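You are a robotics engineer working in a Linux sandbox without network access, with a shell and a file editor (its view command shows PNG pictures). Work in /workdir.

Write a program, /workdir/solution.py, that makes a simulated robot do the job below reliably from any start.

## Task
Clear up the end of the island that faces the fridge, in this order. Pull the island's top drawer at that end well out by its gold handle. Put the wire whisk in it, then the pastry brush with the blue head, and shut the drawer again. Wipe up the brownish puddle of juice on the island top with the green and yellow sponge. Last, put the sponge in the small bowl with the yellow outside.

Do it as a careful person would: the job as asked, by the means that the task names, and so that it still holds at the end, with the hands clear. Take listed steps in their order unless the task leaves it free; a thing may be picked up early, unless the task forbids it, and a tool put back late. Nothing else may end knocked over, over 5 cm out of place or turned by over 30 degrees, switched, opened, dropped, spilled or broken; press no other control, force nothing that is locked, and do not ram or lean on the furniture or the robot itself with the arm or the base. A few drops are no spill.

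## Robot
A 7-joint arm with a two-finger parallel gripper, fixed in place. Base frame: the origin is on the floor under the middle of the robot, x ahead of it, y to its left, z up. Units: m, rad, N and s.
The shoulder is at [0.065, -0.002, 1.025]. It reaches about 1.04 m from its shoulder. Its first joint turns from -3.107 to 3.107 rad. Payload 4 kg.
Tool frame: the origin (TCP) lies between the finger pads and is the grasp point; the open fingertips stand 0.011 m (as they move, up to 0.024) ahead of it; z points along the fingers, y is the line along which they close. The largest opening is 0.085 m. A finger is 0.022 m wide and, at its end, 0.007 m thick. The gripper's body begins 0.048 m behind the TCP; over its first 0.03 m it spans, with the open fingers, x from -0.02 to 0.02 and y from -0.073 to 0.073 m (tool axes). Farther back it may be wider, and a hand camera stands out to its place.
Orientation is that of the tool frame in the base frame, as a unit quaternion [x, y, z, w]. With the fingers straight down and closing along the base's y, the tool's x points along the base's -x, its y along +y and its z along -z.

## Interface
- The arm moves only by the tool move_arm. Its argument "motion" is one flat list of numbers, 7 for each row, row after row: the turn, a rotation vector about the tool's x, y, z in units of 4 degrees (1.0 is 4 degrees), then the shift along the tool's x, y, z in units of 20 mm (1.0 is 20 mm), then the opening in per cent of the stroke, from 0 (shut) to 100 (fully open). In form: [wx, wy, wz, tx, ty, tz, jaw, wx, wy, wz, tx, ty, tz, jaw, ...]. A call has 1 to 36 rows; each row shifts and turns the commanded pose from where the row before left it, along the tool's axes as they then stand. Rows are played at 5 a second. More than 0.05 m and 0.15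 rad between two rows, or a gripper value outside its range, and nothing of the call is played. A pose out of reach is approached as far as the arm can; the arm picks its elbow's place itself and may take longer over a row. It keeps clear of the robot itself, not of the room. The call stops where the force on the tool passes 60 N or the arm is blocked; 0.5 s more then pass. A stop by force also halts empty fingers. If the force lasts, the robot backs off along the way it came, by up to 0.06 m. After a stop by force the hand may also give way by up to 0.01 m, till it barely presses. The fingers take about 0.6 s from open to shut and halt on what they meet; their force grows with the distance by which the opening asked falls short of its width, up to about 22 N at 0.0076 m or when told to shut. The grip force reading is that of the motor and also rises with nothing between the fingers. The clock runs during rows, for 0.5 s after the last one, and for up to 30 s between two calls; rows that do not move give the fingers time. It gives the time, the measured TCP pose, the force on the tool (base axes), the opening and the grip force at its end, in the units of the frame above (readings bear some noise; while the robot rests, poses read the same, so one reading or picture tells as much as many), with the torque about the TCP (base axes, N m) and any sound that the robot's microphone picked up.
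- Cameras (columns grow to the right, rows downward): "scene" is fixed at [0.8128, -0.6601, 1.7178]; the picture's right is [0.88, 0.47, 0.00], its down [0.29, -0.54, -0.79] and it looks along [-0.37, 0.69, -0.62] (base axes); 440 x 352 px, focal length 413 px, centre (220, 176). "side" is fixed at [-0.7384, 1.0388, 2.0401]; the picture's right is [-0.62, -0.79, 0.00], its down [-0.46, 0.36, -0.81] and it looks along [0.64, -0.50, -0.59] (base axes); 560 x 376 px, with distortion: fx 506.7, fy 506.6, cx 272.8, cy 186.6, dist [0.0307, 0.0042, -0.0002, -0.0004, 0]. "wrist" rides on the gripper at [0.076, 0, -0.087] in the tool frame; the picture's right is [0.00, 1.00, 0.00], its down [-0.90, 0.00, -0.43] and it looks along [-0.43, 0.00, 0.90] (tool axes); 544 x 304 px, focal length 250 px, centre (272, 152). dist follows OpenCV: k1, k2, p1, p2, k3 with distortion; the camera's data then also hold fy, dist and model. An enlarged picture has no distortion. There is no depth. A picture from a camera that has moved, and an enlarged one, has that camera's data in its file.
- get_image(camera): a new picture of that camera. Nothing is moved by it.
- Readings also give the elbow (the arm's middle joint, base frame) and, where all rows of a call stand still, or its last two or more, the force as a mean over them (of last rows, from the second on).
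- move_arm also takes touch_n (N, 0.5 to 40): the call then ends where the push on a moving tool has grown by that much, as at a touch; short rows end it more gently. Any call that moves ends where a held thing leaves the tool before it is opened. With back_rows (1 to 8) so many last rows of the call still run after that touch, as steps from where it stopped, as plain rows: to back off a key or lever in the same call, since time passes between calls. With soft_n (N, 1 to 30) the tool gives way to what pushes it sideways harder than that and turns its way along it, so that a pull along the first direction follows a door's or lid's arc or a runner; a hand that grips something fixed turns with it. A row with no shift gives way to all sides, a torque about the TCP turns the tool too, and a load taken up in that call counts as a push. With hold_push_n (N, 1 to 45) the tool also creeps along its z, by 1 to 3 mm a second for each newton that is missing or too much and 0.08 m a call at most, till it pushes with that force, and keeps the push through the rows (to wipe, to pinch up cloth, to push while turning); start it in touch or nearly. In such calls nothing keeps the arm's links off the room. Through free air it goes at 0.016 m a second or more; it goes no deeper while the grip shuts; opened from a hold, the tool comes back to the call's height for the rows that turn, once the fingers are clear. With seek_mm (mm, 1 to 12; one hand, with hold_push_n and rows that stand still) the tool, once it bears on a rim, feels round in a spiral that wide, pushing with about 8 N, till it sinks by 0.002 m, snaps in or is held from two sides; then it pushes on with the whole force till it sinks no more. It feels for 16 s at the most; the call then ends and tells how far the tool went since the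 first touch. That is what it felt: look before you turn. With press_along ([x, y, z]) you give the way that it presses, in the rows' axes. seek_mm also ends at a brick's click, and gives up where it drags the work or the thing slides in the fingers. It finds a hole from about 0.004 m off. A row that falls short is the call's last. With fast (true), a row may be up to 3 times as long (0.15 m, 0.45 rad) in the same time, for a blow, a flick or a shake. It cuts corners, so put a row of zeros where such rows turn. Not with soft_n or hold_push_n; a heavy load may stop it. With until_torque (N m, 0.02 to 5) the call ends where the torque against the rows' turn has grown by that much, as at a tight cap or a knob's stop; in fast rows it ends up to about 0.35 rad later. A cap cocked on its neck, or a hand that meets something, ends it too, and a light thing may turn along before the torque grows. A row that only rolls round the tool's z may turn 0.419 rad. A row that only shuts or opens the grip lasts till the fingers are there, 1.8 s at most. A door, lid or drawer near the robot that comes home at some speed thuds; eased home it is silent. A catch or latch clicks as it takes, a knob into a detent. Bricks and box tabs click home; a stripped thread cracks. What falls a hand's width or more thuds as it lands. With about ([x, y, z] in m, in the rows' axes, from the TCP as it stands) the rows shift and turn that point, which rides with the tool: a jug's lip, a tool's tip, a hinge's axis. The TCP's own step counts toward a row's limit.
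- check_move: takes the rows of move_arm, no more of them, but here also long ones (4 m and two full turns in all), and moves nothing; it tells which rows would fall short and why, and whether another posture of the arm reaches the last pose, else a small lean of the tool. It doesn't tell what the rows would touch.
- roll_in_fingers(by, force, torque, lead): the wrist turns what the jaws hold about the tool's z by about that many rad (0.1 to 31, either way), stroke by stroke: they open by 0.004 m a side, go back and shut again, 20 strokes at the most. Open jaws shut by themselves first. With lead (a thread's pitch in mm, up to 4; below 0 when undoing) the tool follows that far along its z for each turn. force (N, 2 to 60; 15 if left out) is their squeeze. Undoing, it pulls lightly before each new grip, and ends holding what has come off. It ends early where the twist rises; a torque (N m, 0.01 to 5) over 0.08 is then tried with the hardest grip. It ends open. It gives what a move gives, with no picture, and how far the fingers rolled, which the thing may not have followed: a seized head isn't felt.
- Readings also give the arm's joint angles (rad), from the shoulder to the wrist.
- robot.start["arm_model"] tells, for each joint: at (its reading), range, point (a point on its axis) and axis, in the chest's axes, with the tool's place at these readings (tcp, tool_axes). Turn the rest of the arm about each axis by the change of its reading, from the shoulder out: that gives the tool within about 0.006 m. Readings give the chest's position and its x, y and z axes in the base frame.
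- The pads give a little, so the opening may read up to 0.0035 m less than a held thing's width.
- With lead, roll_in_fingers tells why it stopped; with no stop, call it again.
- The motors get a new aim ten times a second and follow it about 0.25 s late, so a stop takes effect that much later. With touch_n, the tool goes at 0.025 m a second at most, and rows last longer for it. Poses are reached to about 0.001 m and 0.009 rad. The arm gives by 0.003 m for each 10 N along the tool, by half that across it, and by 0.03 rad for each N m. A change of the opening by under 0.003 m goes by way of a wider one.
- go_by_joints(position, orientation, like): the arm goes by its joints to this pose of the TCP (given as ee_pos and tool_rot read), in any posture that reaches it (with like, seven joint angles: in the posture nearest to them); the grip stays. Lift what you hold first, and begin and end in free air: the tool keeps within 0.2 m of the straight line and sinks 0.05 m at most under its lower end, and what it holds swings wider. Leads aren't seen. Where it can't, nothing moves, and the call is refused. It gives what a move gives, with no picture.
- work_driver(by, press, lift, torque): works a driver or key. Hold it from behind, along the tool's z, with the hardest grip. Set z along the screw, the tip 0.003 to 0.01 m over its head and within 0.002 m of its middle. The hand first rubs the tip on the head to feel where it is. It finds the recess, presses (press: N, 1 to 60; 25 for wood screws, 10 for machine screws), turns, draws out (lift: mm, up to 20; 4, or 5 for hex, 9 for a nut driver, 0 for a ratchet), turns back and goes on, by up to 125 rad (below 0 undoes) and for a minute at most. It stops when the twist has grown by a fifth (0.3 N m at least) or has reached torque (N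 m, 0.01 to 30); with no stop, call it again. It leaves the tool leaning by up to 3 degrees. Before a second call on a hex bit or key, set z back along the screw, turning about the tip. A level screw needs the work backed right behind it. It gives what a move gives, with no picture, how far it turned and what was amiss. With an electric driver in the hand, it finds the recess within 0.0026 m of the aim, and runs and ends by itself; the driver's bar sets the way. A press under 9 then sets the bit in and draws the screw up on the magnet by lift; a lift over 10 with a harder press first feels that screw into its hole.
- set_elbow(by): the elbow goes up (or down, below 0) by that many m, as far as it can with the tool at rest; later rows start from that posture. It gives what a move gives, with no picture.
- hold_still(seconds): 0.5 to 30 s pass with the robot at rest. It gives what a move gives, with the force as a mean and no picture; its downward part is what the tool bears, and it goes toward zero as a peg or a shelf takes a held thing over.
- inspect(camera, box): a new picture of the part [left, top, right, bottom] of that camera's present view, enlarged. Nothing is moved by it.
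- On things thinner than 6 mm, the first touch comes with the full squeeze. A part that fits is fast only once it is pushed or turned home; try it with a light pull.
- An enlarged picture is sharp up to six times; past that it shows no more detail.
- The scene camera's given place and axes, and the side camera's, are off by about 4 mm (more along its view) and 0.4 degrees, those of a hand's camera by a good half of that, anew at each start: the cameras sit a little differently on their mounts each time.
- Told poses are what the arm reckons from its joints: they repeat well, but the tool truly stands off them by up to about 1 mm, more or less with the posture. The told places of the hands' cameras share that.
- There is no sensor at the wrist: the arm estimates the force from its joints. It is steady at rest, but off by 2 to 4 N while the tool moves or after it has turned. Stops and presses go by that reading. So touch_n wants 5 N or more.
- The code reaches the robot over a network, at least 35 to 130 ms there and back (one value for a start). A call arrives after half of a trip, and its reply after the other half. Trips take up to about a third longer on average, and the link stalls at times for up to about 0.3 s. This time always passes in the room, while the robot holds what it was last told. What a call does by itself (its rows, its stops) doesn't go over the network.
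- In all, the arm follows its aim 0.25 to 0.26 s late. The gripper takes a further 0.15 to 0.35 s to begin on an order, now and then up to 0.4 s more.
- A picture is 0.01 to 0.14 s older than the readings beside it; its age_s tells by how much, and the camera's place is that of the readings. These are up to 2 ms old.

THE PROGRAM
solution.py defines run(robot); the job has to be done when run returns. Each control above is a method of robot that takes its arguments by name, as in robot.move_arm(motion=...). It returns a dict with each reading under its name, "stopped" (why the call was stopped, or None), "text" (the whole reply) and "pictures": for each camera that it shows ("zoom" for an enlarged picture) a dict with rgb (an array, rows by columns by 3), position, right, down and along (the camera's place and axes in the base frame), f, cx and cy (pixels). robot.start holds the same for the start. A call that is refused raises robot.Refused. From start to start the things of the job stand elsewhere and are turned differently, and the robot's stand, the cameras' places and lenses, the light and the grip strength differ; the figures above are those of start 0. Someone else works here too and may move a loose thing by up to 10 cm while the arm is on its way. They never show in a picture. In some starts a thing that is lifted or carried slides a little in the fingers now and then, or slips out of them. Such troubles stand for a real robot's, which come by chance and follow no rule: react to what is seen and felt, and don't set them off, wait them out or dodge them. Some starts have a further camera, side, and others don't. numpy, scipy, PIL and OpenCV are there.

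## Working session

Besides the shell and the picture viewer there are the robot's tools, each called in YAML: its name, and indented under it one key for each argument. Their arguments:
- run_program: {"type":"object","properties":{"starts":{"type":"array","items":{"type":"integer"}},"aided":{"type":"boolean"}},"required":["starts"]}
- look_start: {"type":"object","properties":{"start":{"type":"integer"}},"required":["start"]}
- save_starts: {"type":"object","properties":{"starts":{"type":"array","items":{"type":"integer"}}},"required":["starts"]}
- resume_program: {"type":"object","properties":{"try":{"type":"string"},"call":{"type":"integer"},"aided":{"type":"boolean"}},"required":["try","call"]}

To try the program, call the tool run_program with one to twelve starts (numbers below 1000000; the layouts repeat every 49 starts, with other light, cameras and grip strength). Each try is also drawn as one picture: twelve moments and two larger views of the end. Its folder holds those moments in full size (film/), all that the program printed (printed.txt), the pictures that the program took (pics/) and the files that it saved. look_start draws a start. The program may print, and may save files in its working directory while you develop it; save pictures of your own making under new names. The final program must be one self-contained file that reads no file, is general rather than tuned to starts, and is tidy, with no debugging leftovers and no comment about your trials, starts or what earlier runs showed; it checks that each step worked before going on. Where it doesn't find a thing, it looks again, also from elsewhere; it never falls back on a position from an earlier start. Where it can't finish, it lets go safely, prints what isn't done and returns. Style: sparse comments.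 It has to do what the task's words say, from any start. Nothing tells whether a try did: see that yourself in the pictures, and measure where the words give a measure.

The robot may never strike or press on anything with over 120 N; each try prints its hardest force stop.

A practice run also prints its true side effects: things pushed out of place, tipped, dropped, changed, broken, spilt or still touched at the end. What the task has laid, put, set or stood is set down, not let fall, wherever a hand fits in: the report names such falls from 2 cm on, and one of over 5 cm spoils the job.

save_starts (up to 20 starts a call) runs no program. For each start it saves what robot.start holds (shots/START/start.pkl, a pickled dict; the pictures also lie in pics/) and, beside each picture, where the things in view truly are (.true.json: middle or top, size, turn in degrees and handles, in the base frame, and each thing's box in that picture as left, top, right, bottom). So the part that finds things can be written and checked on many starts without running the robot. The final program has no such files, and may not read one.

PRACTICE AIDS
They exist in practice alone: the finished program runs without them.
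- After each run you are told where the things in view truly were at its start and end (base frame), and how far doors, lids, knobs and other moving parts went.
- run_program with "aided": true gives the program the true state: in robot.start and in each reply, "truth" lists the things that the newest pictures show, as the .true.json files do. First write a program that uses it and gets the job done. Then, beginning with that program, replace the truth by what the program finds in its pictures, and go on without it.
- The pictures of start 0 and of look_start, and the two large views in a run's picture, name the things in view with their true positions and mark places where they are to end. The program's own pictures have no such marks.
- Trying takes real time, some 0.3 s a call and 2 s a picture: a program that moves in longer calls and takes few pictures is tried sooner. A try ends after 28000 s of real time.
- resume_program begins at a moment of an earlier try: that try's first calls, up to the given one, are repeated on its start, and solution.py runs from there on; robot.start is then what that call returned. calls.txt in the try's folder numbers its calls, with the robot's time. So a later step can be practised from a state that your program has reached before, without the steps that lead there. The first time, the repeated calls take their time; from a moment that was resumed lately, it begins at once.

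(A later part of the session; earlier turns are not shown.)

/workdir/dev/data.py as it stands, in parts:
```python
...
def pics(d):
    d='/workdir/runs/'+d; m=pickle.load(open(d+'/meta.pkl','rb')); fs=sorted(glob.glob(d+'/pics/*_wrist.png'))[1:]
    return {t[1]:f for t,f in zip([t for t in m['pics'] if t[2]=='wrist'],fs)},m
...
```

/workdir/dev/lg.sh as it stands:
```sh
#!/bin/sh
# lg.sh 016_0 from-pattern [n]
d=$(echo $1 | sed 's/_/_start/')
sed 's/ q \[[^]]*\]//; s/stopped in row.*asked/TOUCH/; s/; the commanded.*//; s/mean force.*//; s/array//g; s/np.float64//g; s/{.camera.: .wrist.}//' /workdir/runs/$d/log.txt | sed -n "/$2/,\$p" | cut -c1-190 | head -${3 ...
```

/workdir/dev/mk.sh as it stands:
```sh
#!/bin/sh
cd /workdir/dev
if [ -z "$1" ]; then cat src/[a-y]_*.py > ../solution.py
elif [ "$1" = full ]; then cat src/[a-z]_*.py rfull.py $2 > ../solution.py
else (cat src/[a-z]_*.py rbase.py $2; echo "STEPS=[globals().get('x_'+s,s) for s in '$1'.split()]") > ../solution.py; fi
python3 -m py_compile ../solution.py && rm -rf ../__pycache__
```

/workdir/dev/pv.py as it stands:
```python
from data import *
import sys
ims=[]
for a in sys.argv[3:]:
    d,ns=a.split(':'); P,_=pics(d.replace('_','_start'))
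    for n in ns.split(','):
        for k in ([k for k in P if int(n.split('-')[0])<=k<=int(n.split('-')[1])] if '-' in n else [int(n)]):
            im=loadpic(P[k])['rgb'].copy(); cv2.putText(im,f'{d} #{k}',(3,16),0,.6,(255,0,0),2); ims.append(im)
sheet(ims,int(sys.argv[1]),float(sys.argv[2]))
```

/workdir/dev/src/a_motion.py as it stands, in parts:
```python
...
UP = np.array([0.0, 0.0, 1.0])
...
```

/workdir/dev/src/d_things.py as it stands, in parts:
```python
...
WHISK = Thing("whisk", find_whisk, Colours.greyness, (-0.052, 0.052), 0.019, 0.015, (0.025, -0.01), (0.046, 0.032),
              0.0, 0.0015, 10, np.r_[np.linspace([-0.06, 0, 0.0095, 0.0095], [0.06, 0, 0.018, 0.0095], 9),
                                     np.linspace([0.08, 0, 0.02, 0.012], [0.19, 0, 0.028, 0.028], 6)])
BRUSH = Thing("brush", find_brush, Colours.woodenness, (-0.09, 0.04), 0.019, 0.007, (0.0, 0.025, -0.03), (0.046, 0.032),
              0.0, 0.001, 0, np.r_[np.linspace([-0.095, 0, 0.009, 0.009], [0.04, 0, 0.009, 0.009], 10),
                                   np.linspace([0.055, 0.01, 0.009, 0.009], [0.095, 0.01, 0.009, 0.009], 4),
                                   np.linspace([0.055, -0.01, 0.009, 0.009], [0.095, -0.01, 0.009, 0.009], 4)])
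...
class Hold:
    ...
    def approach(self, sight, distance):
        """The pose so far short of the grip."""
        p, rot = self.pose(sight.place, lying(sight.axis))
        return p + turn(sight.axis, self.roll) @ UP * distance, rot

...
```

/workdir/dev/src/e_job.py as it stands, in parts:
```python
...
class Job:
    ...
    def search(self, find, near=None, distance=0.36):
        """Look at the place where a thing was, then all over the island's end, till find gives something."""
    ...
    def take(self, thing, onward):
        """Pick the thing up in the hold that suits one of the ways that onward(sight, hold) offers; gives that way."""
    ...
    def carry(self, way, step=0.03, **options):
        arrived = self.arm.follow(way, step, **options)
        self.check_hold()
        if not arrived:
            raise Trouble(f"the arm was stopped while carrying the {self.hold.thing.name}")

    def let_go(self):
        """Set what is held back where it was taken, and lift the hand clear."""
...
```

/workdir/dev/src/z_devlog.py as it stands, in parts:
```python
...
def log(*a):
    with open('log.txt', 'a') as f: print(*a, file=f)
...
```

run_program:
  starts: [71,72,73,75,78,79,82,84,85,89,92,95]
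  aided: true

```text
start 71: the program ran to its end; ended at 296 s after 128 calls; force stops 0; side effects: none; picture: runs/018_start71/film.png
truly, at the start (base frame, m): left top drawer middle [0.722, 0.203, 0.766], slid to 0.0 (shut 0.0, open 0.46); whisk middle [0.633, 0.589, 0.937], turned -144.0 degrees; pastry brush middle [0.384, 0.294, 0.916], turned 146.0 degrees; sponge middle [0.449, 0.455, 0.926]; cereal bowl middle [0.802, 0.432, 0.944], turned 142.0 degrees
truly, at the end (base frame, m): left top drawer middle [0.722, 0.203, 0.766], slid to 0.0 (shut 0.0, open 0.46); whisk middle [0.559, 0.277, 0.769], turned -44.0 degrees; pastry brush middle [0.661, 0.133, 0.748], turned -45.0 degrees; sponge middle [0.811, 0.435, 0.953]; cereal bowl middle [0.802, 0.432, 0.944], turned 142.0 degrees; lemon middle [1.039, 0.403, 0.938], turned -45.0 degrees; kitchen scale middle [1.018, 0.213, 0.919], turned -45.0 degrees; water jug middle [1.075, 0.552, 1.015], turned -105.0 degrees; serving bowl middle [0.898, 0.729, 0.96], turned -45.0 degrees; apple middle [0.868, 0.746, 0.955], turned -45.0 degrees; orange middle [0.936, 0.721, 0.956], turned -6.0 degrees; kitchen scale tare button middle [0.996, 0.113, 0.929], slid to -0.0 (shut 0.0, open 0.002)
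truly, parts that move: left top drawer slides from 0 (shut) to 460 (open) mm: 0 at the start, 0 to 197 on the way, 0 at the end; kitchen scale tare button slides from 0 (shut) to 2 (open) mm: -0 at the start, -0 to -0 on the way, -0 at the end; right pantry door turns from 0 (shut) to 105 (open) degrees: 0 at the start, 0 to 0 on the way, 0 at the end; left pantry door turns from 0 (shut) to 95 (open) degrees: 0 at the start, 0 to 0 on the way, 0 at the end; dial turns from 0 (shut) to 355 (open) degrees: 0 at the start, 0 to 0 on the way, 0 at the end
17 24 24 20 12 20 11 All done.

start 72: the program ran to its end; ended at 337 s after 151 calls; force stops 0; side effects: none; picture: runs/018_start72/film.png
truly, at the start (base frame, m): left top drawer middle [0.722, -0.08, 0.766], slid to 0.0 (shut 0.0, open 0.46); whisk middle [0.616, 0.32, 0.937], turned -161.0 degrees; pastry brush middle [0.399, 0.031, 0.916], turned 137.0 degrees; sponge middle [0.537, 0.069, 0.926]; cereal bowl middle [0.78, 0.168, 0.944], turned -111.0 degrees
truly, at the end (base frame, m): left top drawer middle [0.722, -0.08, 0.766], slid to 0.0 (shut 0.0, open 0.46); whisk middle [0.549, 0.0, 0.769], turned -43.0 degrees; pastry brush middle [0.656, -0.145, 0.748], turned -45.0 degrees; sponge middle [0.78, 0.168, 0.95]; cereal bowl middle [0.78, 0.168, 0.944], turned -111.0 degrees; lemon middle [1.039, 0.121, 0.938], turned -45.0 degrees; apple middle [0.868, 0.463, 0.955], turned -45.0 degrees; serving bowl middle [0.898, 0.446, 0.96], turned -45.0 degrees; orange middle [0.936, 0.438, 0.956], turned -6.0 degrees; water jug middle [1.075, 0.269, 1.015], turned -105.0 degrees; kitchen scale middle [1.018, -0.07, 0.919], turned -45.0 degrees
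truly, parts that move: left top drawer slides from 0 (shut) to 460 (open) mm: 0 at the start, 0 to 192.9 on the way, 0 at the end; kitchen scale tare button slides from 0 (shut) to 2 (open) mm: -0 at the start, -0 to -0 on the way, -0 at the end; left pantry door turns from 0 (shut) to 95 (open) degrees: 0 at the start, 0 to 0 on the way, 0 at the end; right pantry door turns from 0 (shut) to 105 (open) degrees: 0 at the start, 0 to 0 on the way, 0 at the end
15 17 23 56 11 19 10 All done.

start 73: the program ran to its end; ended at 21 s after 11 calls; force stops 0; side effects: sponge was laid on the spill, not wiped over it; picture: runs/018_start73/film.png
truly, at the start (base frame, m): left top drawer middle [0.668, 0.554, 0.766], slid to 0.0 (shut 0.0, open 0.46); whisk middle [0.342, 0.778, 0.937], turned 45.0 degrees; pastry brush middle [0.524, 0.379, 0.916], turned 166.0 degrees; sponge middle [0.296, 0.482, 0.926]; cereal bowl middle [0.599, 0.759, 0.944], turned 13.0 degrees
truly, at the end (base frame, m): left top drawer middle [0.668, 0.554, 0.766], slid to 0.0 (shut 0.0, open 0.46); whisk middle [0.342, 0.778, 0.937], turned 45.0 degrees; pastry brush middle [0.524, 0.379, 0.916], turned 166.0 degrees; sponge middle [0.296, 0.482, 0.926]; cereal bowl middle [0.599, 0.759, 0.944], turned 13.0 degrees
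truly, parts that move: left top drawer slides from 0 (shut) to 460 (open) mm: 0 at the start, 0 to 0 on the way, 0 at the end
11 Not done: the whole job (the island's top was not felt)

start 75: the program ran to its end; ended at 327 s after 145 calls; force stops 0; side effects: none; picture: runs/018_start75/film.png
truly, at the start (base frame, m): left top drawer middle [0.568, 0.454, 0.766], slid to 0.0 (shut 0.0, open 0.46); whisk middle [0.22, 0.67, 0.937], turned 90.0 degrees; pastry brush middle [0.376, 0.319, 0.916], turned 125.0 degrees; sponge middle [0.229, 0.301, 0.926]; cereal bowl middle [0.402, 0.704, 0.944], turned -155.0 degrees
truly, at the end (base frame, m): left top drawer middle [0.568, 0.454, 0.766], slid to -0.0 (shut 0.0, open 0.46); whisk middle [0.41, 0.565, 0.769], turned 179.0 degrees; pastry brush middle [0.461, 0.358, 0.748], turned -179.0 degrees; sponge middle [0.402, 0.704, 0.951]; cereal bowl middle [0.402, 0.704, 0.944], turned -155.0 degrees; apple middle [0.287, 0.941, 0.955], turned 0.0 degrees; serving bowl middle [0.32, 0.95, 0.96], turned 0.0 degrees; orange middle [0.353, 0.971, 0.956], turned 39.0 degrees; lemon middle [0.65, 0.82, 0.938], turned 0.0 degrees; water jug middle [0.57, 0.95, 1.015], turned -60.0 degrees
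truly, parts that move: left top drawer slides from 0 (shut) to 460 (open) mm: 0 at the start, 0 to 398.5 on the way, -0 at the end; kitchen scale tare button slides from 0 (shut) to 2 (open) mm: -0 at the start, -0 to -0 on the way, -0 at the end; left pantry door turns from 0 (shut) to 95 (open) degrees: 0 at the start, 0 to 0 on the way, 0 at the end; right pantry door turns from 0 (shut) to 105 (open) degrees: 0 at the start, 0 to 0 on the way, 0 at the end
21 19 23 36 14 22 10 All done.

start 78: the program ran to its end; ended at 314 s after 143 calls; force stops 0; side effects: none; picture: runs/018_start78/film.png
truly, at the start (base frame, m): left top drawer middle [0.722, 0.132, 0.766], slid to 0.0 (shut 0.0, open 0.46); whisk middle [0.551, 0.504, 0.937], turned 47.0 degrees; pastry brush middle [0.511, 0.307, 0.916], turned 53.0 degrees; sponge middle [0.626, 0.155, 0.926]; cereal bowl middle [0.765, 0.486, 0.944], turned -138.0 degrees
truly, at the end (base frame, m): left top drawer middle [0.722, 0.132, 0.766], slid to 0.0 (shut 0.0, open 0.46); whisk middle [0.537, 0.218, 0.769], turned 135.0 degrees; pastry brush middle [0.637, 0.088, 0.748], turned -45.0 degrees; sponge middle [0.772, 0.491, 0.952]; cereal bowl middle [0.765, 0.486, 0.944], turned -138.0 degrees; apple middle [0.868, 0.675, 0.955], turned -45.0 degrees; serving bowl middle [0.898, 0.658, 0.96], turned -45.0 degrees; orange middle [0.936, 0.65, 0.956], turned -6.0 degrees; water jug middle [1.075, 0.481, 1.015], turned -105.0 degrees; lemon middle [1.039, 0.332, 0.938], turned -45.0 degrees
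truly, parts that move: left top drawer slides from 0 (shut) to 460 (open) mm: 0 at the start, 0 to 196.9 on the way, 0 at the end; left pantry door turns from 0 (shut) to 95 (open) degrees: 0 at the start, 0 to 0 on the way, 0 at the end; right pantry door turns from 0 (shut) to 105 (open) degrees: 0 at the start, 0 to 0 on the way, 0 at the end; kitchen scale tare button slides from 0 (shut) to 2 (open) mm: -0 at the start, -0 to -0 on the way, -0 at the end
18 21 28 33 17 17 9 All done.

start 79: the program ran to its end; ended at 310 s after 127 calls; force stops 0; side effects: none; picture: runs/018_start79/film.png
truly, at the start (base frame, m): left top drawer middle [0.793, -0.151, 0.766], slid to 0.0 (shut 0.0, open 0.46); whisk middle [0.696, 0.209, 0.937], turned 135.0 degrees; pastry brush middle [0.486, -0.07, 0.916], turned -92.0 degrees; sponge middle [0.626, -0.155, 0.926]; cereal bowl middle [0.927, 0.086, 0.944], turned 151.0 degrees
truly, at the end (base frame, m): left top drawer middle [0.793, -0.151, 0.766], slid to 0.0 (shut 0.0, open 0.46); whisk middle [0.766, 0.035, 0.769], turned 134.0 degrees; pastry brush middle [0.68, -0.178, 0.748], turned -45.0 degrees; sponge middle [0.934, 0.086, 0.951]; cereal bowl middle [0.927, 0.086, 0.944], turned 151.0 degrees; lemon middle [1.11, 0.05, 0.938], turned -45.0 degrees; water jug middle [1.145, 0.198, 1.015], turned -105.0 degrees; serving bowl middle [0.969, 0.375, 0.96], turned -45.0 degrees; apple middle [0.939, 0.392, 0.955], turned -45.0 degrees; orange middle [1.007, 0.367, 0.956], turned -6.0 degrees; kitchen scale middle [1.089, -0.141, 0.919], turned -45.0 degrees; kitchen scale tare button middle [1.067, -0.241, 0.929], slid to -0.0 (shut 0.0, open 0.002)
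truly, parts that move: left top drawer slides from 0 (shut) to 460 (open) mm: 0 at the start, 0 to 400 on the way, 0 at the end; kitchen scale tare button slides from 0 (shut) to 2 (open) mm: -0 at the start, -0 to -0 on the way, -0 at the end; left pantry door turns from 0 (shut) to 95 (open) degrees: 0 at the start, 0 to 0 on the way, 0 at the end; right pantry door turns from 0 (shut) to 105 (open) degrees: 0 at the start, 0 to 0 on the way, 0 at the end; dial turns from 0 (shut) to 355 (open) degrees: 0 at the start, 0 to 0 on the way, 0 at the end
16 21 25 24 13 19 9 All done.

start 82: the program ran to its end; ended at 286 s after 121 calls; force stops 0; side effects: none; picture: runs/018_start82/film.png
truly, at the start (base frame, m): left top drawer middle [0.793, 0.062, 0.766], slid to 0.0 (shut 0.0, open 0.46); whisk middle [0.7, 0.46, 0.937], turned 45.0 degrees; pastry brush middle [0.646, 0.106, 0.916], turned 159.0 degrees; sponge middle [0.45, 0.219, 0.926]; cereal bowl middle [0.869, 0.307, 0.944], turned 73.0 degrees
truly, at the end (base frame, m): left top drawer middle [0.793, 0.062, 0.766], slid to 0.0 (shut 0.0, open 0.46); whisk middle [0.691, 0.178, 0.769], turned 135.0 degrees; pastry brush middle [0.654, 0.061, 0.748], turned -44.0 degrees; sponge middle [0.876, 0.309, 0.952]; cereal bowl middle [0.869, 0.307, 0.944], turned 73.0 degrees; lemon middle [1.11, 0.262, 0.938], turned -45.0 degrees; serving bowl middle [0.969, 0.587, 0.96], turned -45.0 degrees; apple middle [0.939, 0.604, 0.955], turned -45.0 degrees; water jug middle [1.145, 0.411, 1.015], turned -105.0 degrees; orange middle [1.007, 0.579, 0.956], turned -6.0 degrees; kitchen scale middle [1.089, 0.071, 0.919], turned -45.0 degrees
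truly, parts that move: left top drawer slides from 0 (shut) to 460 (open) mm: 0 at the start, 0 to 297.1 on the way, 0 at the end; kitchen scale tare button slides from 0 (shut) to 2 (open) mm: -0 at the start, -0 to -0 on the way, -0 at the end; right pantry door turns from 0 (shut) to 105 (open) degrees: 0 at the start, 0 to 0 on the way, 0 at the end; left pantry door turns from 0 (shut) to 95 (open) degrees: 0 at the start, 0 to 0 on the way, 0 at the end
18 20 19 21 12 21 10 All done.

start 84: the program ran to its end; ended at 308 s after 134 calls; force stops 0; side effects: none; picture: runs/018_start84/film.png
truly, at the start (base frame, m): left top drawer middle [0.652, 0.274, 0.766], slid to 0.0 (shut 0.0, open 0.46); whisk middle [0.558, 0.672, 0.937], turned 45.0 degrees; pastry brush middle [0.474, 0.3, 0.916], turned -46.0 degrees; sponge middle [0.346, 0.443, 0.926]; cereal bowl middle [0.669, 0.57, 0.944], turned 84.0 degrees
truly, at the end (base frame, m): left top drawer middle [0.652, 0.274, 0.766], slid to 0.0 (shut 0.0, open 0.46); whisk middle [0.509, 0.301, 0.767], turned 141.0 degrees; pastry brush middle [0.583, 0.201, 0.748], turned -45.0 degrees; sponge middle [0.673, 0.576, 0.952]; cereal bowl middle [0.669, 0.57, 0.944], turned 84.0 degrees; apple middle [0.797, 0.816, 0.955], turned -45.0 degrees; serving bowl middle [0.827, 0.799, 0.96], turned -45.0 degrees; lemon middle [0.969, 0.474, 0.938], turned -45.0 degrees; orange middle [0.865, 0.791, 0.956], turned -6.0 degrees; water jug middle [1.004, 0.623, 1.015], turned -105.0 degrees
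truly, parts that move: left top drawer slides from 0 (shut) to 460 (open) mm: 0 at the start, 0 to 181.7 on the way, 0 at the end; kitchen scale tare button slides from 0 (shut) to 2 (open) mm: -0 at the start, -0 to -0 on the way, -0 at the end; right pantry door turns from 0 (shut) to 105 (open) degrees: 0 at the start, 0 to 0 on the way, 0 at the end; left pantry door turns from 0 (shut) to 95 (open) degrees: 0 at the start, 0 to 0 on the way, 0 at the end
20 24 31 18 12 18 11 All done.

start 85: the program ran to its end; ended at 300 s after 128 calls; force stops 0; side effects: none; picture: runs/018_start85/film.png
truly, at the start (base frame, m): left top drawer middle [0.722, 0.061, 0.766], slid to 0.0 (shut 0.0, open 0.46); whisk middle [0.629, 0.46, 0.937], turned 45.0 degrees; pastry brush middle [0.39, 0.189, 0.916], turned 160.0 degrees; sponge middle [0.68, 0.347, 0.926]; cereal bowl middle [0.849, 0.238, 0.944], turned -142.0 degrees
truly, at the end (base frame, m): left top drawer middle [0.722, 0.061, 0.766], slid to 0.0 (shut 0.0, open 0.46); whisk middle [0.536, 0.147, 0.769], turned 134.0 degrees; pastry brush middle [0.637, 0.018, 0.748], turned -45.0 degrees; sponge middle [0.848, 0.24, 0.95]; cereal bowl middle [0.849, 0.238, 0.944], turned -142.0 degrees; lemon middle [1.039, 0.262, 0.938], turned -45.0 degrees; kitchen scale middle [1.018, 0.071, 0.919], turned -45.0 degrees; kitchen scale tare button middle [0.996, -0.029, 0.929], slid to -0.0 (shut 0.0, open 0.002); water jug middle [1.075, 0.41, 1.015], turned -105.0 degrees; serving bowl middle [0.898, 0.587, 0.96], turned -45.0 degrees; orange middle [0.936, 0.579, 0.956], turned -6.0 degrees; apple middle [0.868, 0.604, 0.955], turned -45.0 degrees
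truly, parts that move: left top drawer slides from 0 (shut) to 460 (open) mm: 0 at the start, 0 to 197.1 on the way, 0 at the end; kitchen scale tare button slides from 0 (shut) to 2 (open) mm: -0 at the start, -0 to -0 on the way, -0 at the end; left pantry door turns from 0 (shut) to 95 (open) degrees: 0 at the start, 0 to 0 on the way, 0 at the end; right pantry door turns from 0 (shut) to 105 (open) degrees: 0 at the start, 0 to 0 on the way, 0 at the end; dial turns from 0 (shut) to 355 (open) degrees: 0 at the start, 0 to 0 on the way, 0 at the end
15 17 23 33 11 19 10 All done.

start 89: the program ran to its end; ended at 326 s after 143 calls; force stops 0; side effects: none; picture: runs/018_start89/film.png
truly, at the start (base frame, m): left top drawer middle [0.652, 0.274, 0.766], slid to 0.0 (shut 0.0, open 0.46); whisk middle [0.53, 0.639, 0.937], turned 49.0 degrees; pastry brush middle [0.445, 0.302, 0.916], turned -142.0 degrees; sponge middle [0.347, 0.446, 0.926]; cereal bowl middle [0.707, 0.594, 0.944], turned -45.0 degrees
truly, at the end (base frame, m): left top drawer middle [0.652, 0.274, 0.766], slid to 0.0 (shut 0.0, open 0.46); whisk middle [0.518, 0.309, 0.769], turned 139.0 degrees; pastry brush middle [0.592, 0.197, 0.753], turned -46.0 degrees; sponge middle [0.708, 0.597, 0.951]; cereal bowl middle [0.707, 0.594, 0.944], turned -45.0 degrees; apple middle [0.797, 0.816, 0.955], turned -45.0 degrees; serving bowl middle [0.827, 0.799, 0.96], turned -45.0 degrees; lemon middle [0.969, 0.474, 0.938], turned -45.0 degrees; orange middle [0.865, 0.791, 0.956], turned -6.0 degrees; water jug middle [1.004, 0.623, 1.015], turned -105.0 degrees; kitchen scale middle [0.947, 0.283, 0.919], turned -45.0 degrees
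truly, parts that move: left top drawer slides from 0 (shut) to 460 (open) mm: 0 at the start, 0 to 181.7 on the way, 0 at the end; kitchen scale tare button slides from 0 (shut) to 2 (open) mm: -0 at the start, -0 to -0 on the way, -0 at the end; right pantry door turns from 0 (shut) to 105 (open) degrees: 0 at the start, 0 to 0 on the way, 0 at the end; left pantry door turns from 0 (shut) to 95 (open) degrees: 0 at the start, 0 to 0 on the way, 0 at the end
21 24 27 22 15 22 12 All done.

start 92: the program ran to its end; ended at 518 s after 241 calls; force stops 0; side effects: none; picture: runs/018_start92/film.png
truly, at the start (base frame, m): left top drawer middle [0.518, 0.604, 0.766], slid to 0.0 (shut 0.0, open 0.46); whisk middle [0.17, 0.82, 0.937], turned 90.0 degrees; pastry brush middle [0.342, 0.49, 0.916], turned -67.0 degrees; sponge middle [0.161, 0.593, 0.926]; cereal bowl middle [0.425, 0.885, 0.944], turned -5.0 degrees
truly, at the end (base frame, m): left top drawer middle [0.518, 0.604, 0.766], slid to 0.0 (shut 0.0, open 0.46); whisk middle [0.326, 0.524, 0.769], turned 179.0 degrees; pastry brush middle [0.522, 0.504, 0.748], turned 1.0 degrees; sponge middle [0.166, 0.604, 0.926]; cereal bowl middle [0.425, 0.885, 0.944], turned -5.0 degrees
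truly, parts that move: left top drawer slides from 0 (shut) to 460 (open) mm: 0 at the start, 0 to 182.5 on the way, 0 at the end; kitchen scale tare button slides from 0 (shut) to 2 (open) mm: -0 at the start, -0 to -0 on the way, -0 at the end; right pantry door turns from 0 (shut) to 105 (open) degrees: 0 at the start, 0 to 0 on the way, 0 at the end; left pantry door turns from 0 (shut) to 95 (open) degrees: 0 at the start, 0 to 0 on the way, 0 at the end
16 21 23 20 10 21 126 Not done: putting the sponge in the bowl (the bowl is not where it was)

start 95: the program ran to its end; ended at 309 s after 143 calls; force stops 0; side effects: none; picture: runs/018_start95/film.png
truly, at the start (base frame, m): left top drawer middle [0.368, 0.654, 0.766], slid to 0.0 (shut 0.0, open 0.46); whisk middle [0.02, 0.87, 0.937], turned 90.0 degrees; pastry brush middle [0.066, 0.506, 0.916], turned -133.0 degrees; sponge middle [0.055, 0.675, 0.926]; cereal bowl middle [0.276, 0.879, 0.944], turned 49.0 degrees
truly, at the end (base frame, m): left top drawer middle [0.368, 0.654, 0.766], slid to 0.0 (shut 0.0, open 0.46); whisk middle [0.212, 0.611, 0.769], turned -177.0 degrees; pastry brush middle [0.33, 0.58, 0.748], turned 179.0 degrees; sponge middle [0.279, 0.882, 0.951]; cereal bowl middle [0.276, 0.879, 0.944], turned 50.0 degrees; lemon middle [0.45, 1.02, 0.938], turned 0.0 degrees; kitchen scale middle [0.57, 0.87, 0.919], turned 0.0 degrees; kitchen scale tare button middle [0.625, 0.784, 0.929], slid to -0.0 (shut 0.0, open 0.002); water jug middle [0.37, 1.15, 1.015], turned -60.0 degrees; serving bowl middle [0.12, 1.15, 0.96], turned 0.0 degrees; apple middle [0.087, 1.141, 0.955], turned 0.0 degrees
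truly, parts that move: left top drawer slides from 0 (shut) to 460 (open) mm: 0 at the start, 0 to 232.5 on the way, 0 at the end; kitchen scale tare button slides from 0 (shut) to 2 (open) mm: -0 at the start, -0 to -0 on the way, -0 at the end; right pantry door turns from 0 (shut) to 105 (open) degrees: 0 at the start, 0 to 0 on the way, 0 at the end; left pantry door turns from 0 (shut) to 95 (open) degrees: 0 at the start, 0 to 0 on the way, 0 at the end; dial turns from 0 (shut) to 355 (open) degrees: 0 at the start, 0 to 0 on the way, 0 at the end
21 27 23 25 12 26 9 All done.
```

```bash
cd /workdir/dev; ./lg.sh 018_73 '== survey' 30 | cut -c1-150; ./lg.sh 018_92 '== put' 22 | cut -c1-150; grep '!!' ../runs/018_*/log.txt | sed 's/.*start//' | uniq -c; python3 -c "
from data import *
print(pics('018_start73')[1]['extra'])"; python3 pv.py 3 0.8 018_73:1-11 018_92:111-128
```

```text
== survey
   > rank (23, 0.77) 0.2s
#1 3.6 move 12  [0.4339, 0.1398, 1.332] F [-2.0, 1.7, 2.6] w 0.085 0.0  
#2 6.6 move 11  [0.4817, 0.3761, 1.3358] F [-1.8, 2.7, 2.6] w 0.085 0.1  
#3 9.4 go_b 0  [0.4824, 0.3757, 1.3367] F [-2.5, 4.1, 1.5] w 0.085 0.0 dq 0.02 
#4 11.6 move 8  [0.4186, 0.5237, 1.1962] F [-1.3, 2.8, 1.8] w 0.085 0.0  
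#5 get_image 
   > rank (37, 0.17) 0.2s
#6 14.4 move 8  [0.4124, 0.2698, 1.2131] F [-2.5, 4.0, 1.6] w 0.085 0.1  
#7 16.2 go_b 0  [0.4113, 0.2698, 1.2124] F [-1.7, 2.5, 3.0] w 0.085 0.1 dq 0.01 
#8 get_image 
   > rank (28, 0.1) 0.2s
#9 18.8 move 8  [0.3637, 0.4053, 1.213] F [-3.0, 1.4, 2.3] w 0.085 0.0  
#10 20.4 go_b 0  [0.3636, 0.4051, 1.2125] F [-2.6, 2.0, 1.8] w 0.085 0.1 dq 0.05 
#11 get_image 
   > rank (0, []) 0.1s
   > rank (0, []) 0.1s
   > rank (0, []) 0.1s
   > rank (0, []) 0.1s
   > rank (0, []) 0.1s
   > rank (0, []) 0.1s
   > rank (0, []) 0.1s
   > rank (0, []) 0.1s
   !! Trouble the island's top was not felt
Traceback (most recent call last):
  File "solution.py", line 1565, in g
    try: return f(j,*a)
                ~^^^^^^
  File "solution.py", line 1083, in survey
    centre = at_height(centre, self.feel_top(views[-1]))
== put
   > rank (1, 1.75) 0.1s
   MOVED 112 sponge [0.343 0.686 1.058] by [100.  74.  72.] in tool [-3.  1. 25.] None
#112 251.5 move 7  [0.3383, 0.6778, 1.0809] F [-0.7, 2.8, -0.5] w 0.0336 8.5  
#113 get_image 
   > follow_bowl False 0.1s
   > rank (0, []) 0.1s
   !! Trouble the arm finds no way there
   !! Trouble the bowl is not where it was
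   MOVED 114 sponge [0.161 0.597 1.057] by [-182.  -89.   -1.] in tool [-3.  0. 24.] None
#114 255.3 move 10  [0.1624, 0.5884, 1.0797] F [-1.6, 0.6, -1.1] w 0.0336 8.2  
   MOVED 115 sponge [0.161 0.599 0.926] by [   0.    2. -131.] in tool [-2.  0. 20.] None
#115 261.6 move 29 {'touch_n': 6} [0.1621, 0.591, 0.9443] F [1.1, 0.5, 5.2] w 0.0339 10.1  
   MOVED 116 sponge [0.162 0.597 0.926] by [ 1. -2.  0.] in tool [-4.  1. 20.] None
#116 264.0 move 2  [0.1621, 0.5908, 0.9458] F [0.4, 1.1, 0.6] w 0.0717 0.1  
#117 265.2 move 3  [0.1624, 0.5903, 1.0139] F [1.0, -0.4, 0.6] w 0.0717 0.1  
   > rank (10, 0.55) 0.2s
#118 268.1 move 10  [0.3749, 0.7628, 1.1042] F [0.5, 0.2, 0.7] w 0.0852 0.0  
#119 get_image 
   > follow_bowl True 0.1s
   > sponge_in_bowl False 0.3s
   > rank (25, 0.28) 0.2s
      2 72/log.txt:   !! Slipped the brush slipped out
      1 73/log.txt:   !! Trouble the island's top was not felt
      1 75/log.txt:   !! Slipped the brush slipped out
      1 78/log.txt:   !! Slipped the brush slipped out
      1 85/log.txt:   !! Slipped the brush slipped out
      1 92/log.txt:   !! Trouble the arm finds no way there
      1 92/log.txt:   !! Trouble the bowl is not where it was
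      1 92/log.txt:   !! Trouble the arm finds no way there
      1 92/log.txt:   !! Trouble the bowl is not where it was
      1 92/log.txt:   !! Trouble the arm finds no way there
      1 92/log.txt:   !! Trouble the bowl is not where it was
      1 92/log.txt:   !! Trouble the arm finds no way there
      1 92/log.txt:   !! Trouble the bowl is not where it was
      1 92/log.txt:   !! Trouble the arm finds no way there
      1 92/log.txt:   !! Trouble the bowl is not where it was
      1 92/log.txt:   !! Trouble the arm finds no way there
      1 92/log.txt:   !! Trouble the bowl is not where it was
      1 92/log.txt:   !! Trouble the arm finds no way there
      1 92/log.txt:   !! Trouble the bowl is not where it was
      1 92/log.txt:   !! Trouble the arm finds no way there
      1 92/log.txt:   !! Trouble the bowl is not where it was
{'mount': array([0., 0., 0., 0., 0., 0.]), 'island': (array([0.24 , 0.329, 0.914]), array([1., 0., 0.])), 'puddle': None}
```

View /workdir/dev/v.png

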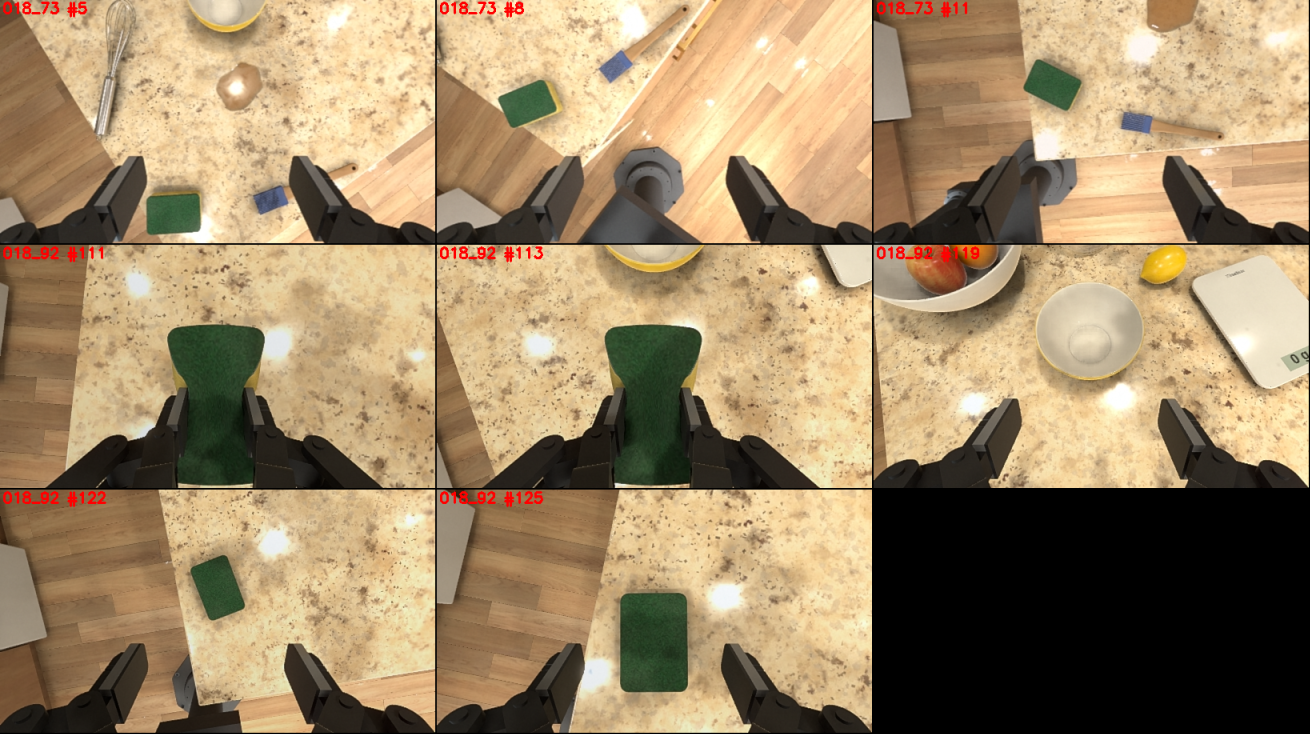

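```bash
cd /workdir/runs; python3 - <<'E'
import re,glob
for d in sorted(glob.glob('01[78]_*')):
    L=open(d+'/log.txt').read(); out=[]
    for name in ('whisk','pastry brush','sponge'):
        seq=[]
        lines=L.split('\n')
        for i,l in enumerate(lines):
            m=re.search(r'MOVED \d+ '+name+r' .*in tool \[(.*?)\]',l)
            if m:
                nxt=next(x for x in lines[i:] if x.startswith('#')); w=re.search(r' w (\S+) (\S+)',nxt)
                if not w: continue
                v=[int(float(x)) for x in m.group(1).split()]
                if float(w.group(2))>3 and .017<float(w.group(1))<.04 and max(map(abs,v))<90: seq.append(f'{v[0]},{v[2]}')
                elif float(w.group(1))<.002: seq.append('LOST')
        seq=[s for i,s in enumerate(seq) if i==0 or s!=seq[i-1] or s=='LOST']
        out.append(' '.join(seq))
    g=re.findall(r' w 0.013\d* (\S+)',L)
    print(d[4:],g[:1],' | '.join(out))
E
```

```text
start21 ['33.7'] -29,-27 -30,-28 -29,-27 | 4,22 4,21 | -2,20 -4,25 -4,24 -4,25 -3,24
start28 ['37.1'] 54,4 53,4 76,26 77,-2 | 2,20 1,19 2,19 | -4,25 -5,24 -6,24 -5,25 -5,24 -4,24
start31 ['35.3'] -42,-10 -42,-11 -5,-2 | 1,20 2,20 1,20 | -3,24 -3,23
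start34 ['43.7'] -46,-4 -46,-3 -46,-4 | 1,21 2,22 2,21 | -2,19 -3,24 -4,25 -4,24 -4,25 -3,24 -4,25 -4,24 -3,22
start44 ['36.7'] 49,28 50,28 49,27 14,-3 | -3,19 -4,19 -3,18 | -2,25 -4,31 -5,32 -6,32 -5,31 -3,31
start5 ['43.6'] 52,28 51,28 52,29 | 3,19 LOST 4,19 LOST LOST 5,21 4,20 5,22 | -1,19 -3,23 -3,24 -2,24 -3,24 -1,21
start7 ['38.0'] 54,28 53,27 53,28 | 0,19 1,19 0,19 1,19 | -3,20 -5,23 -6,24 -5,23 -5,24 -6,24 -4,23
start9 ['37.8'] 54,15 54,16 | 3,19 6,18 | -2,19 -4,23 -4,24 -5,24 -4,24 -4,23
start71 ['43.9'] -31,-30 -32,-29 -31,-30 -31,-29 | -3,19 -4,19 | -2,20 -4,24 -4,25 -3,25 -4,24 -2,22
start72 ['31.5'] -43,-11 -43,-12 -43,-11 | -2,20 LOST -4,20 LOST -3,20 -3,19 | -1,19 -3,23 -3,24 -4,24 -3,25 -3,23
start73 []  |  | 
start75 ['34.3'] 56,13 55,16 56,15 | -3,19 LOST -2,19 -5,19 -5,18 | -3,23 -3,24 -2,24 -3,24 -2,23
start78 ['37.5'] 53,12 53,13 53,12 53,13 | LOST 1,19 8,18 | -2,19 -3,24 -3,23 -3,24 -4,24 -3,24 -2,21
start79 ['33.3'] -45,-12 -43,-11 | LOST LOST 4,19 5,19 6,19 6,20 6,19 | 0,19 0,23 -1,24 -2,24 -1,24 -1,22
start82 ['41.5'] 49,28 50,26 | -3,20 -4,20 -3,20 | -2,20 -4,24 -5,25 -4,25 -5,26 -5,25 -5,26 -4,25
start84 [] 46,38 44,39 44,40 44,39 | 3,18 3,19 3,18 4,18 | -1,19 -3,23 -3,24 -2,24 -3,24 -2,23
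start85 ['31.2'] 55,14 55,15 55,16 55,15 | -3,20 -3,19 -3,20 -3,19 | -4,19 -6,23 -7,23 -6,22
start89 [] 53,28 | -7,20 -7,19 -7,20 | -3,20 -5,23 -6,24 -6,23 -4,22
start92 ['31.9'] 52,27 52,28 51,28 51,27 | -4,18 -3,18 | -2,19 -3,24 -3,25 -3,24 -2,20 -1,19 -3,24 -3,25 -2,24 -2,21 -2,20 -4,24 -4,25 -1,21 -2,19 -4,22 -4,24 -3,23 -3,21 -1,19 -2,23 -2,20 -4,25 -3,25 -4,26 -3,23 -1,19 -2,23 -2,24 -1,21 -2,18 -3,23 -4,23 -2,20
start95 ['24.7'] 51,29 52,27 53,27 53,28 | -6,20 | -2,27 -5,32 -6,33 -7,34 -6,33 -6,34 -4,33
```

```bash
cd /workdir/runs; for d in 01[2-8]_*; do grep -B4 'left the tool' $d/log.txt | grep '^#\|MOVED' | sed 's/ q \[[^]]*\]//; s/; the commanded.*//; s/ F \[[^]]*\]//; s/the held thing left the tool//' | tail -n 3 | cut -c1-130 | sed "s/^/${d#*start} /"; done
```

```text
9 #86 179.8 move 3  [0.3166, 0.3704, 0.9803] w 0.0 30.3  
9 #87 get_image {'camera': 'wrist'}
9 #88 180.7 move 2  [0.3165, 0.3703, 0.9799] w 0.0 30.4  stopped in row 1: 
5    MOVED 95 pastry brush [0.441 0.461 0.916] by [-4.  3.  0.] in tool [-0. -1. 49.] 2.0
5 #95 203.1 move 3  [0.4411, 0.4599, 0.9651] w 0.0 34.9  
5 #96 203.9 move 2  [0.441, 0.4602, 0.9666] w 0.0 34.9  stopped in row 2: 
72 #87 199.8 move 2  [0.4017, 0.014, 0.9647] w 0.0197 32.0  
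72    MOVED 88 pastry brush [ 0.456 -0.032  0.916] by [ 57. -49. -29.] in tool [-43. -74.  49.] 137.0
72 #88 202.4 move 11  [0.4349, -0.1154, 0.965] w 0.0 26.2  stopped in row 10: 
75 #77 182.8 move 3  [0.3769, 0.3156, 0.9652] w 0.0199 34.2  
75    MOVED 78 pastry brush [0.486 0.302 0.916] by [111. -16. -30.] in tool [ -17. -114.   49.] 177.0
75 #78 186.1 move 21  [0.5016, 0.1879, 0.9658] w 0.0 27.5  stopped in row 15: 
78    MOVED 79 pastry brush [0.511 0.309 0.916] by [1. 2. 0.] in tool [ 5.  0. 65.] 53.0
78 #79 187.0 move 4  [0.5073, 0.3047, 0.9811] w 0.0 30.6  
78 #80 187.8 move 2  [0.5078, 0.305, 0.9825] w 0.0 31.0  stopped in row 2: 
85 #67 get_image {'camera': 'wrist'}
85 #68 166.2 move 3  [0.3909, 0.1881, 0.9657] w 0.0 23.3  
85 #69 167.0 move 2  [0.3908, 0.188, 0.9675] w 0.0 23.2  stopped in row 1: 
```

```bash
cd /workdir/dev; cat > x1.py <<'E'
def x_rep(j,robot):
    for thing in (BRUSH,WHISK):
        res=''
        for k in range(7 if thing is BRUSH else 5):
            try:
                j.take(thing,lambda s,h:[([h.approach(s,.03)],0)])
                a=j.arm; p,r=a.p,a.rot
                j.carry([(p+.03*UP,r)],step=.015)
                d=(j.island.u if thing is WHISK else j.island.v)*.02
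                j.carry([(p+.03*UP+d*s,r) for s in (1,0,1,0,1,0,1,0,1,0,1,0,1,0)])
                res+='.'
            except Slipped: res+='X'
            j.let_go()
        print(thing.name,res,end=' ')
E
./mk.sh "survey rep" x1.py
```

```text
(no output)
```

run_program:
  starts: [72,85,21,71,92,95]
  aided: true

```text
start 72: the program ran to its end; ended at 352 s after 193 calls; force stops 0; side effects: sponge was laid on the spill, not wiped over it; picture: runs/019_start72/film.png
truly, at the start (base frame, m): left top drawer middle [0.722, -0.08, 0.766], slid to 0.0 (shut 0.0, open 0.46); whisk middle [0.616, 0.32, 0.937], turned -161.0 degrees; pastry brush middle [0.399, 0.031, 0.916], turned 137.0 degrees; sponge middle [0.537, 0.069, 0.926]; cereal bowl middle [0.78, 0.168, 0.944], turned -111.0 degrees
truly, at the end (base frame, m): left top drawer middle [0.722, -0.08, 0.766], slid to 0.0 (shut 0.0, open 0.46); whisk middle [0.617, 0.318, 0.937], turned -157.0 degrees; pastry brush middle [0.395, 0.025, 0.916], turned 137.0 degrees; sponge middle [0.537, 0.069, 0.926]; cereal bowl middle [0.78, 0.168, 0.944], turned -111.0 degrees; apple middle [0.868, 0.463, 0.955], turned -45.0 degrees; serving bowl middle [0.898, 0.446, 0.96], turned -45.0 degrees; orange middle [0.936, 0.438, 0.956], turned -6.0 degrees; water jug middle [1.075, 0.269, 1.015], turned -105.0 degrees; lemon middle [1.039, 0.121, 0.938], turned -45.0 degrees
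truly, parts that move: left top drawer slides from 0 (shut) to 460 (open) mm: 0 at the start, 0 to 0 on the way, 0 at the end; kitchen scale tare button slides from 0 (shut) to 2 (open) mm: -0 at the start, -0 to -0 on the way, -0 at the end
survey 15; brush ...X... whisk ..... x 193; cpu 60

start 85: the program ran to its end; ended at 345 s after 188 calls; force stops 0; side effects: sponge was laid on the spill, not wiped over it; picture: runs/019_start85/film.png
truly, at the start (base frame, m): left top drawer middle [0.722, 0.061, 0.766], slid to 0.0 (shut 0.0, open 0.46); whisk middle [0.629, 0.46, 0.937], turned 45.0 degrees; pastry brush middle [0.39, 0.189, 0.916], turned 160.0 degrees; sponge middle [0.68, 0.347, 0.926]; cereal bowl middle [0.849, 0.238, 0.944], turned -142.0 degrees
truly, at the end (base frame, m): left top drawer middle [0.722, 0.061, 0.766], slid to 0.0 (shut 0.0, open 0.46); whisk middle [0.617, 0.47, 0.937], turned 49.0 degrees; pastry brush middle [0.381, 0.191, 0.916], turned 159.0 degrees; sponge middle [0.68, 0.347, 0.926]; cereal bowl middle [0.849, 0.238, 0.944], turned -142.0 degrees; apple middle [0.868, 0.604, 0.955], turned -45.0 degrees; serving bowl middle [0.898, 0.587, 0.96], turned -45.0 degrees; orange middle [0.936, 0.579, 0.956], turned -6.0 degrees
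truly, parts that move: left top drawer slides from 0 (shut) to 460 (open) mm: 0 at the start, 0 to 0 on the way, 0 at the end
survey 15; brush ....... whisk ..... x 188; cpu 60

start 21: the program ran to its end; ended at 340 s after 191 calls; force stops 0; side effects: sponge was laid on the spill, not wiped over it; picture: runs/019_start21/film.png
truly, at the start (base frame, m): left top drawer middle [0.793, 0.062, 0.766], slid to 0.0 (shut 0.0, open 0.46); whisk middle [0.677, 0.456, 0.937], turned -118.0 degrees; pastry brush middle [0.527, 0.224, 0.916], turned 70.0 degrees; sponge middle [0.65, 0.113, 0.926]; cereal bowl middle [0.843, 0.356, 0.944], turned 116.0 degrees
truly, at the end (base frame, m): left top drawer middle [0.793, 0.062, 0.766], slid to 0.0 (shut 0.0, open 0.46); whisk middle [0.672, 0.459, 0.937], turned -119.0 degrees; pastry brush middle [0.527, 0.223, 0.916], turned 70.0 degrees; sponge middle [0.65, 0.113, 0.926]; cereal bowl middle [0.843, 0.356, 0.944], turned 116.0 degrees; apple middle [0.939, 0.604, 0.955], turned -45.0 degrees; serving bowl middle [0.969, 0.587, 0.96], turned -45.0 degrees; orange middle [1.007, 0.579, 0.956], turned -6.0 degrees
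truly, parts that move: left top drawer slides from 0 (shut) to 460 (open) mm: 0 at the start, 0 to 0 on the way, 0 at the end
survey 16; brush ....... whisk ..... x 191; cpu 52

start 71: the program ran to its end; ended at 359 s after 191 calls; force stops 0; side effects: sponge was laid on the spill, not wiped over it; picture: runs/019_start71/film.png
truly, at the start (base frame, m): left top drawer middle [0.722, 0.203, 0.766], slid to 0.0 (shut 0.0, open 0.46); whisk middle [0.633, 0.589, 0.937], turned -144.0 degrees; pastry brush middle [0.384, 0.294, 0.916], turned 146.0 degrees; sponge middle [0.449, 0.455, 0.926]; cereal bowl middle [0.802, 0.432, 0.944], turned 142.0 degrees
truly, at the end (base frame, m): left top drawer middle [0.722, 0.203, 0.766], slid to 0.0 (shut 0.0, open 0.46); whisk middle [0.639, 0.587, 0.937], turned -140.0 degrees; pastry brush middle [0.395, 0.3, 0.916], turned 152.0 degrees; sponge middle [0.449, 0.455, 0.926]; cereal bowl middle [0.802, 0.432, 0.944], turned 142.0 degrees; apple middle [0.868, 0.746, 0.955], turned -45.0 degrees; serving bowl middle [0.898, 0.729, 0.96], turned -45.0 degrees; orange middle [0.936, 0.721, 0.956], turned -6.0 degrees; water jug middle [1.075, 0.552, 1.015], turned -105.0 degrees; lemon middle [1.039, 0.403, 0.938], turned -45.0 degrees
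truly, parts that move: left top drawer slides from 0 (shut) to 460 (open) mm: 0 at the start, 0 to 0 on the way, 0 at the end
survey 17; brush ..X.... whisk X.... x 191; cpu 59

start 92: the program ran to its end; ended at 358 s after 206 calls; force stops 0; side effects: sponge was laid on the spill, not wiped over it; picture: runs/019_start92/film.png
truly, at the start (base frame, m): left top drawer middle [0.518, 0.604, 0.766], slid to 0.0 (shut 0.0, open 0.46); whisk middle [0.17, 0.82, 0.937], turned 90.0 degrees; pastry brush middle [0.342, 0.49, 0.916], turned -67.0 degrees; sponge middle [0.161, 0.593, 0.926]; cereal bowl middle [0.425, 0.885, 0.944], turned -5.0 degrees
truly, at the end (base frame, m): left top drawer middle [0.518, 0.604, 0.766], slid to 0.0 (shut 0.0, open 0.46); whisk middle [0.161, 0.823, 0.937], turned 87.0 degrees; pastry brush middle [0.34, 0.487, 0.916], turned -66.0 degrees; sponge middle [0.161, 0.593, 0.926]; cereal bowl middle [0.425, 0.885, 0.944], turned -5.0 degrees; apple middle [0.237, 1.091, 0.955], turned 0.0 degrees; serving bowl middle [0.27, 1.1, 0.96], turned 0.0 degrees; orange middle [0.303, 1.121, 0.956], turned 39.0 degrees
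truly, parts that move: left top drawer slides from 0 (shut) to 460 (open) mm: 0 at the start, 0 to 0 on the way, 0 at the end; kitchen scale tare button slides from 0 (shut) to 2 (open) mm: -0 at the start, -0 to -0 on the way, -0 at the end
survey 19; brush ....... whisk ..... x 206; cpu 51

start 95: the program ran to its end; ended at 351 s after 193 calls; force stops 0; side effects: sponge was laid on the spill, not wiped over it; picture: runs/019_start95/film.png
truly, at the start (base frame, m): left top drawer middle [0.368, 0.654, 0.766], slid to 0.0 (shut 0.0, open 0.46); whisk middle [0.02, 0.87, 0.937], turned 90.0 degrees; pastry brush middle [0.066, 0.506, 0.916], turned -133.0 degrees; sponge middle [0.055, 0.675, 0.926]; cereal bowl middle [0.276, 0.879, 0.944], turned 49.0 degrees
truly, at the end (base frame, m): left top drawer middle [0.368, 0.654, 0.766], slid to 0.0 (shut 0.0, open 0.46); whisk middle [0.013, 0.87, 0.937], turned 91.0 degrees; pastry brush middle [0.09, 0.525, 0.916], turned -135.0 degrees; sponge middle [0.055, 0.675, 0.926]; cereal bowl middle [0.276, 0.879, 0.944], turned 49.0 degrees; apple middle [0.087, 1.141, 0.955], turned 0.0 degrees; serving bowl middle [0.12, 1.15, 0.96], turned 0.0 degrees; orange middle [0.153, 1.171, 0.956], turned 39.0 degrees
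truly, parts that move: left top drawer slides from 0 (shut) to 460 (open) mm: 0 at the start, 0 to 0 on the way, 0 at the end
survey 21; brush ....... whisk ..... x 193; cpu 60
```

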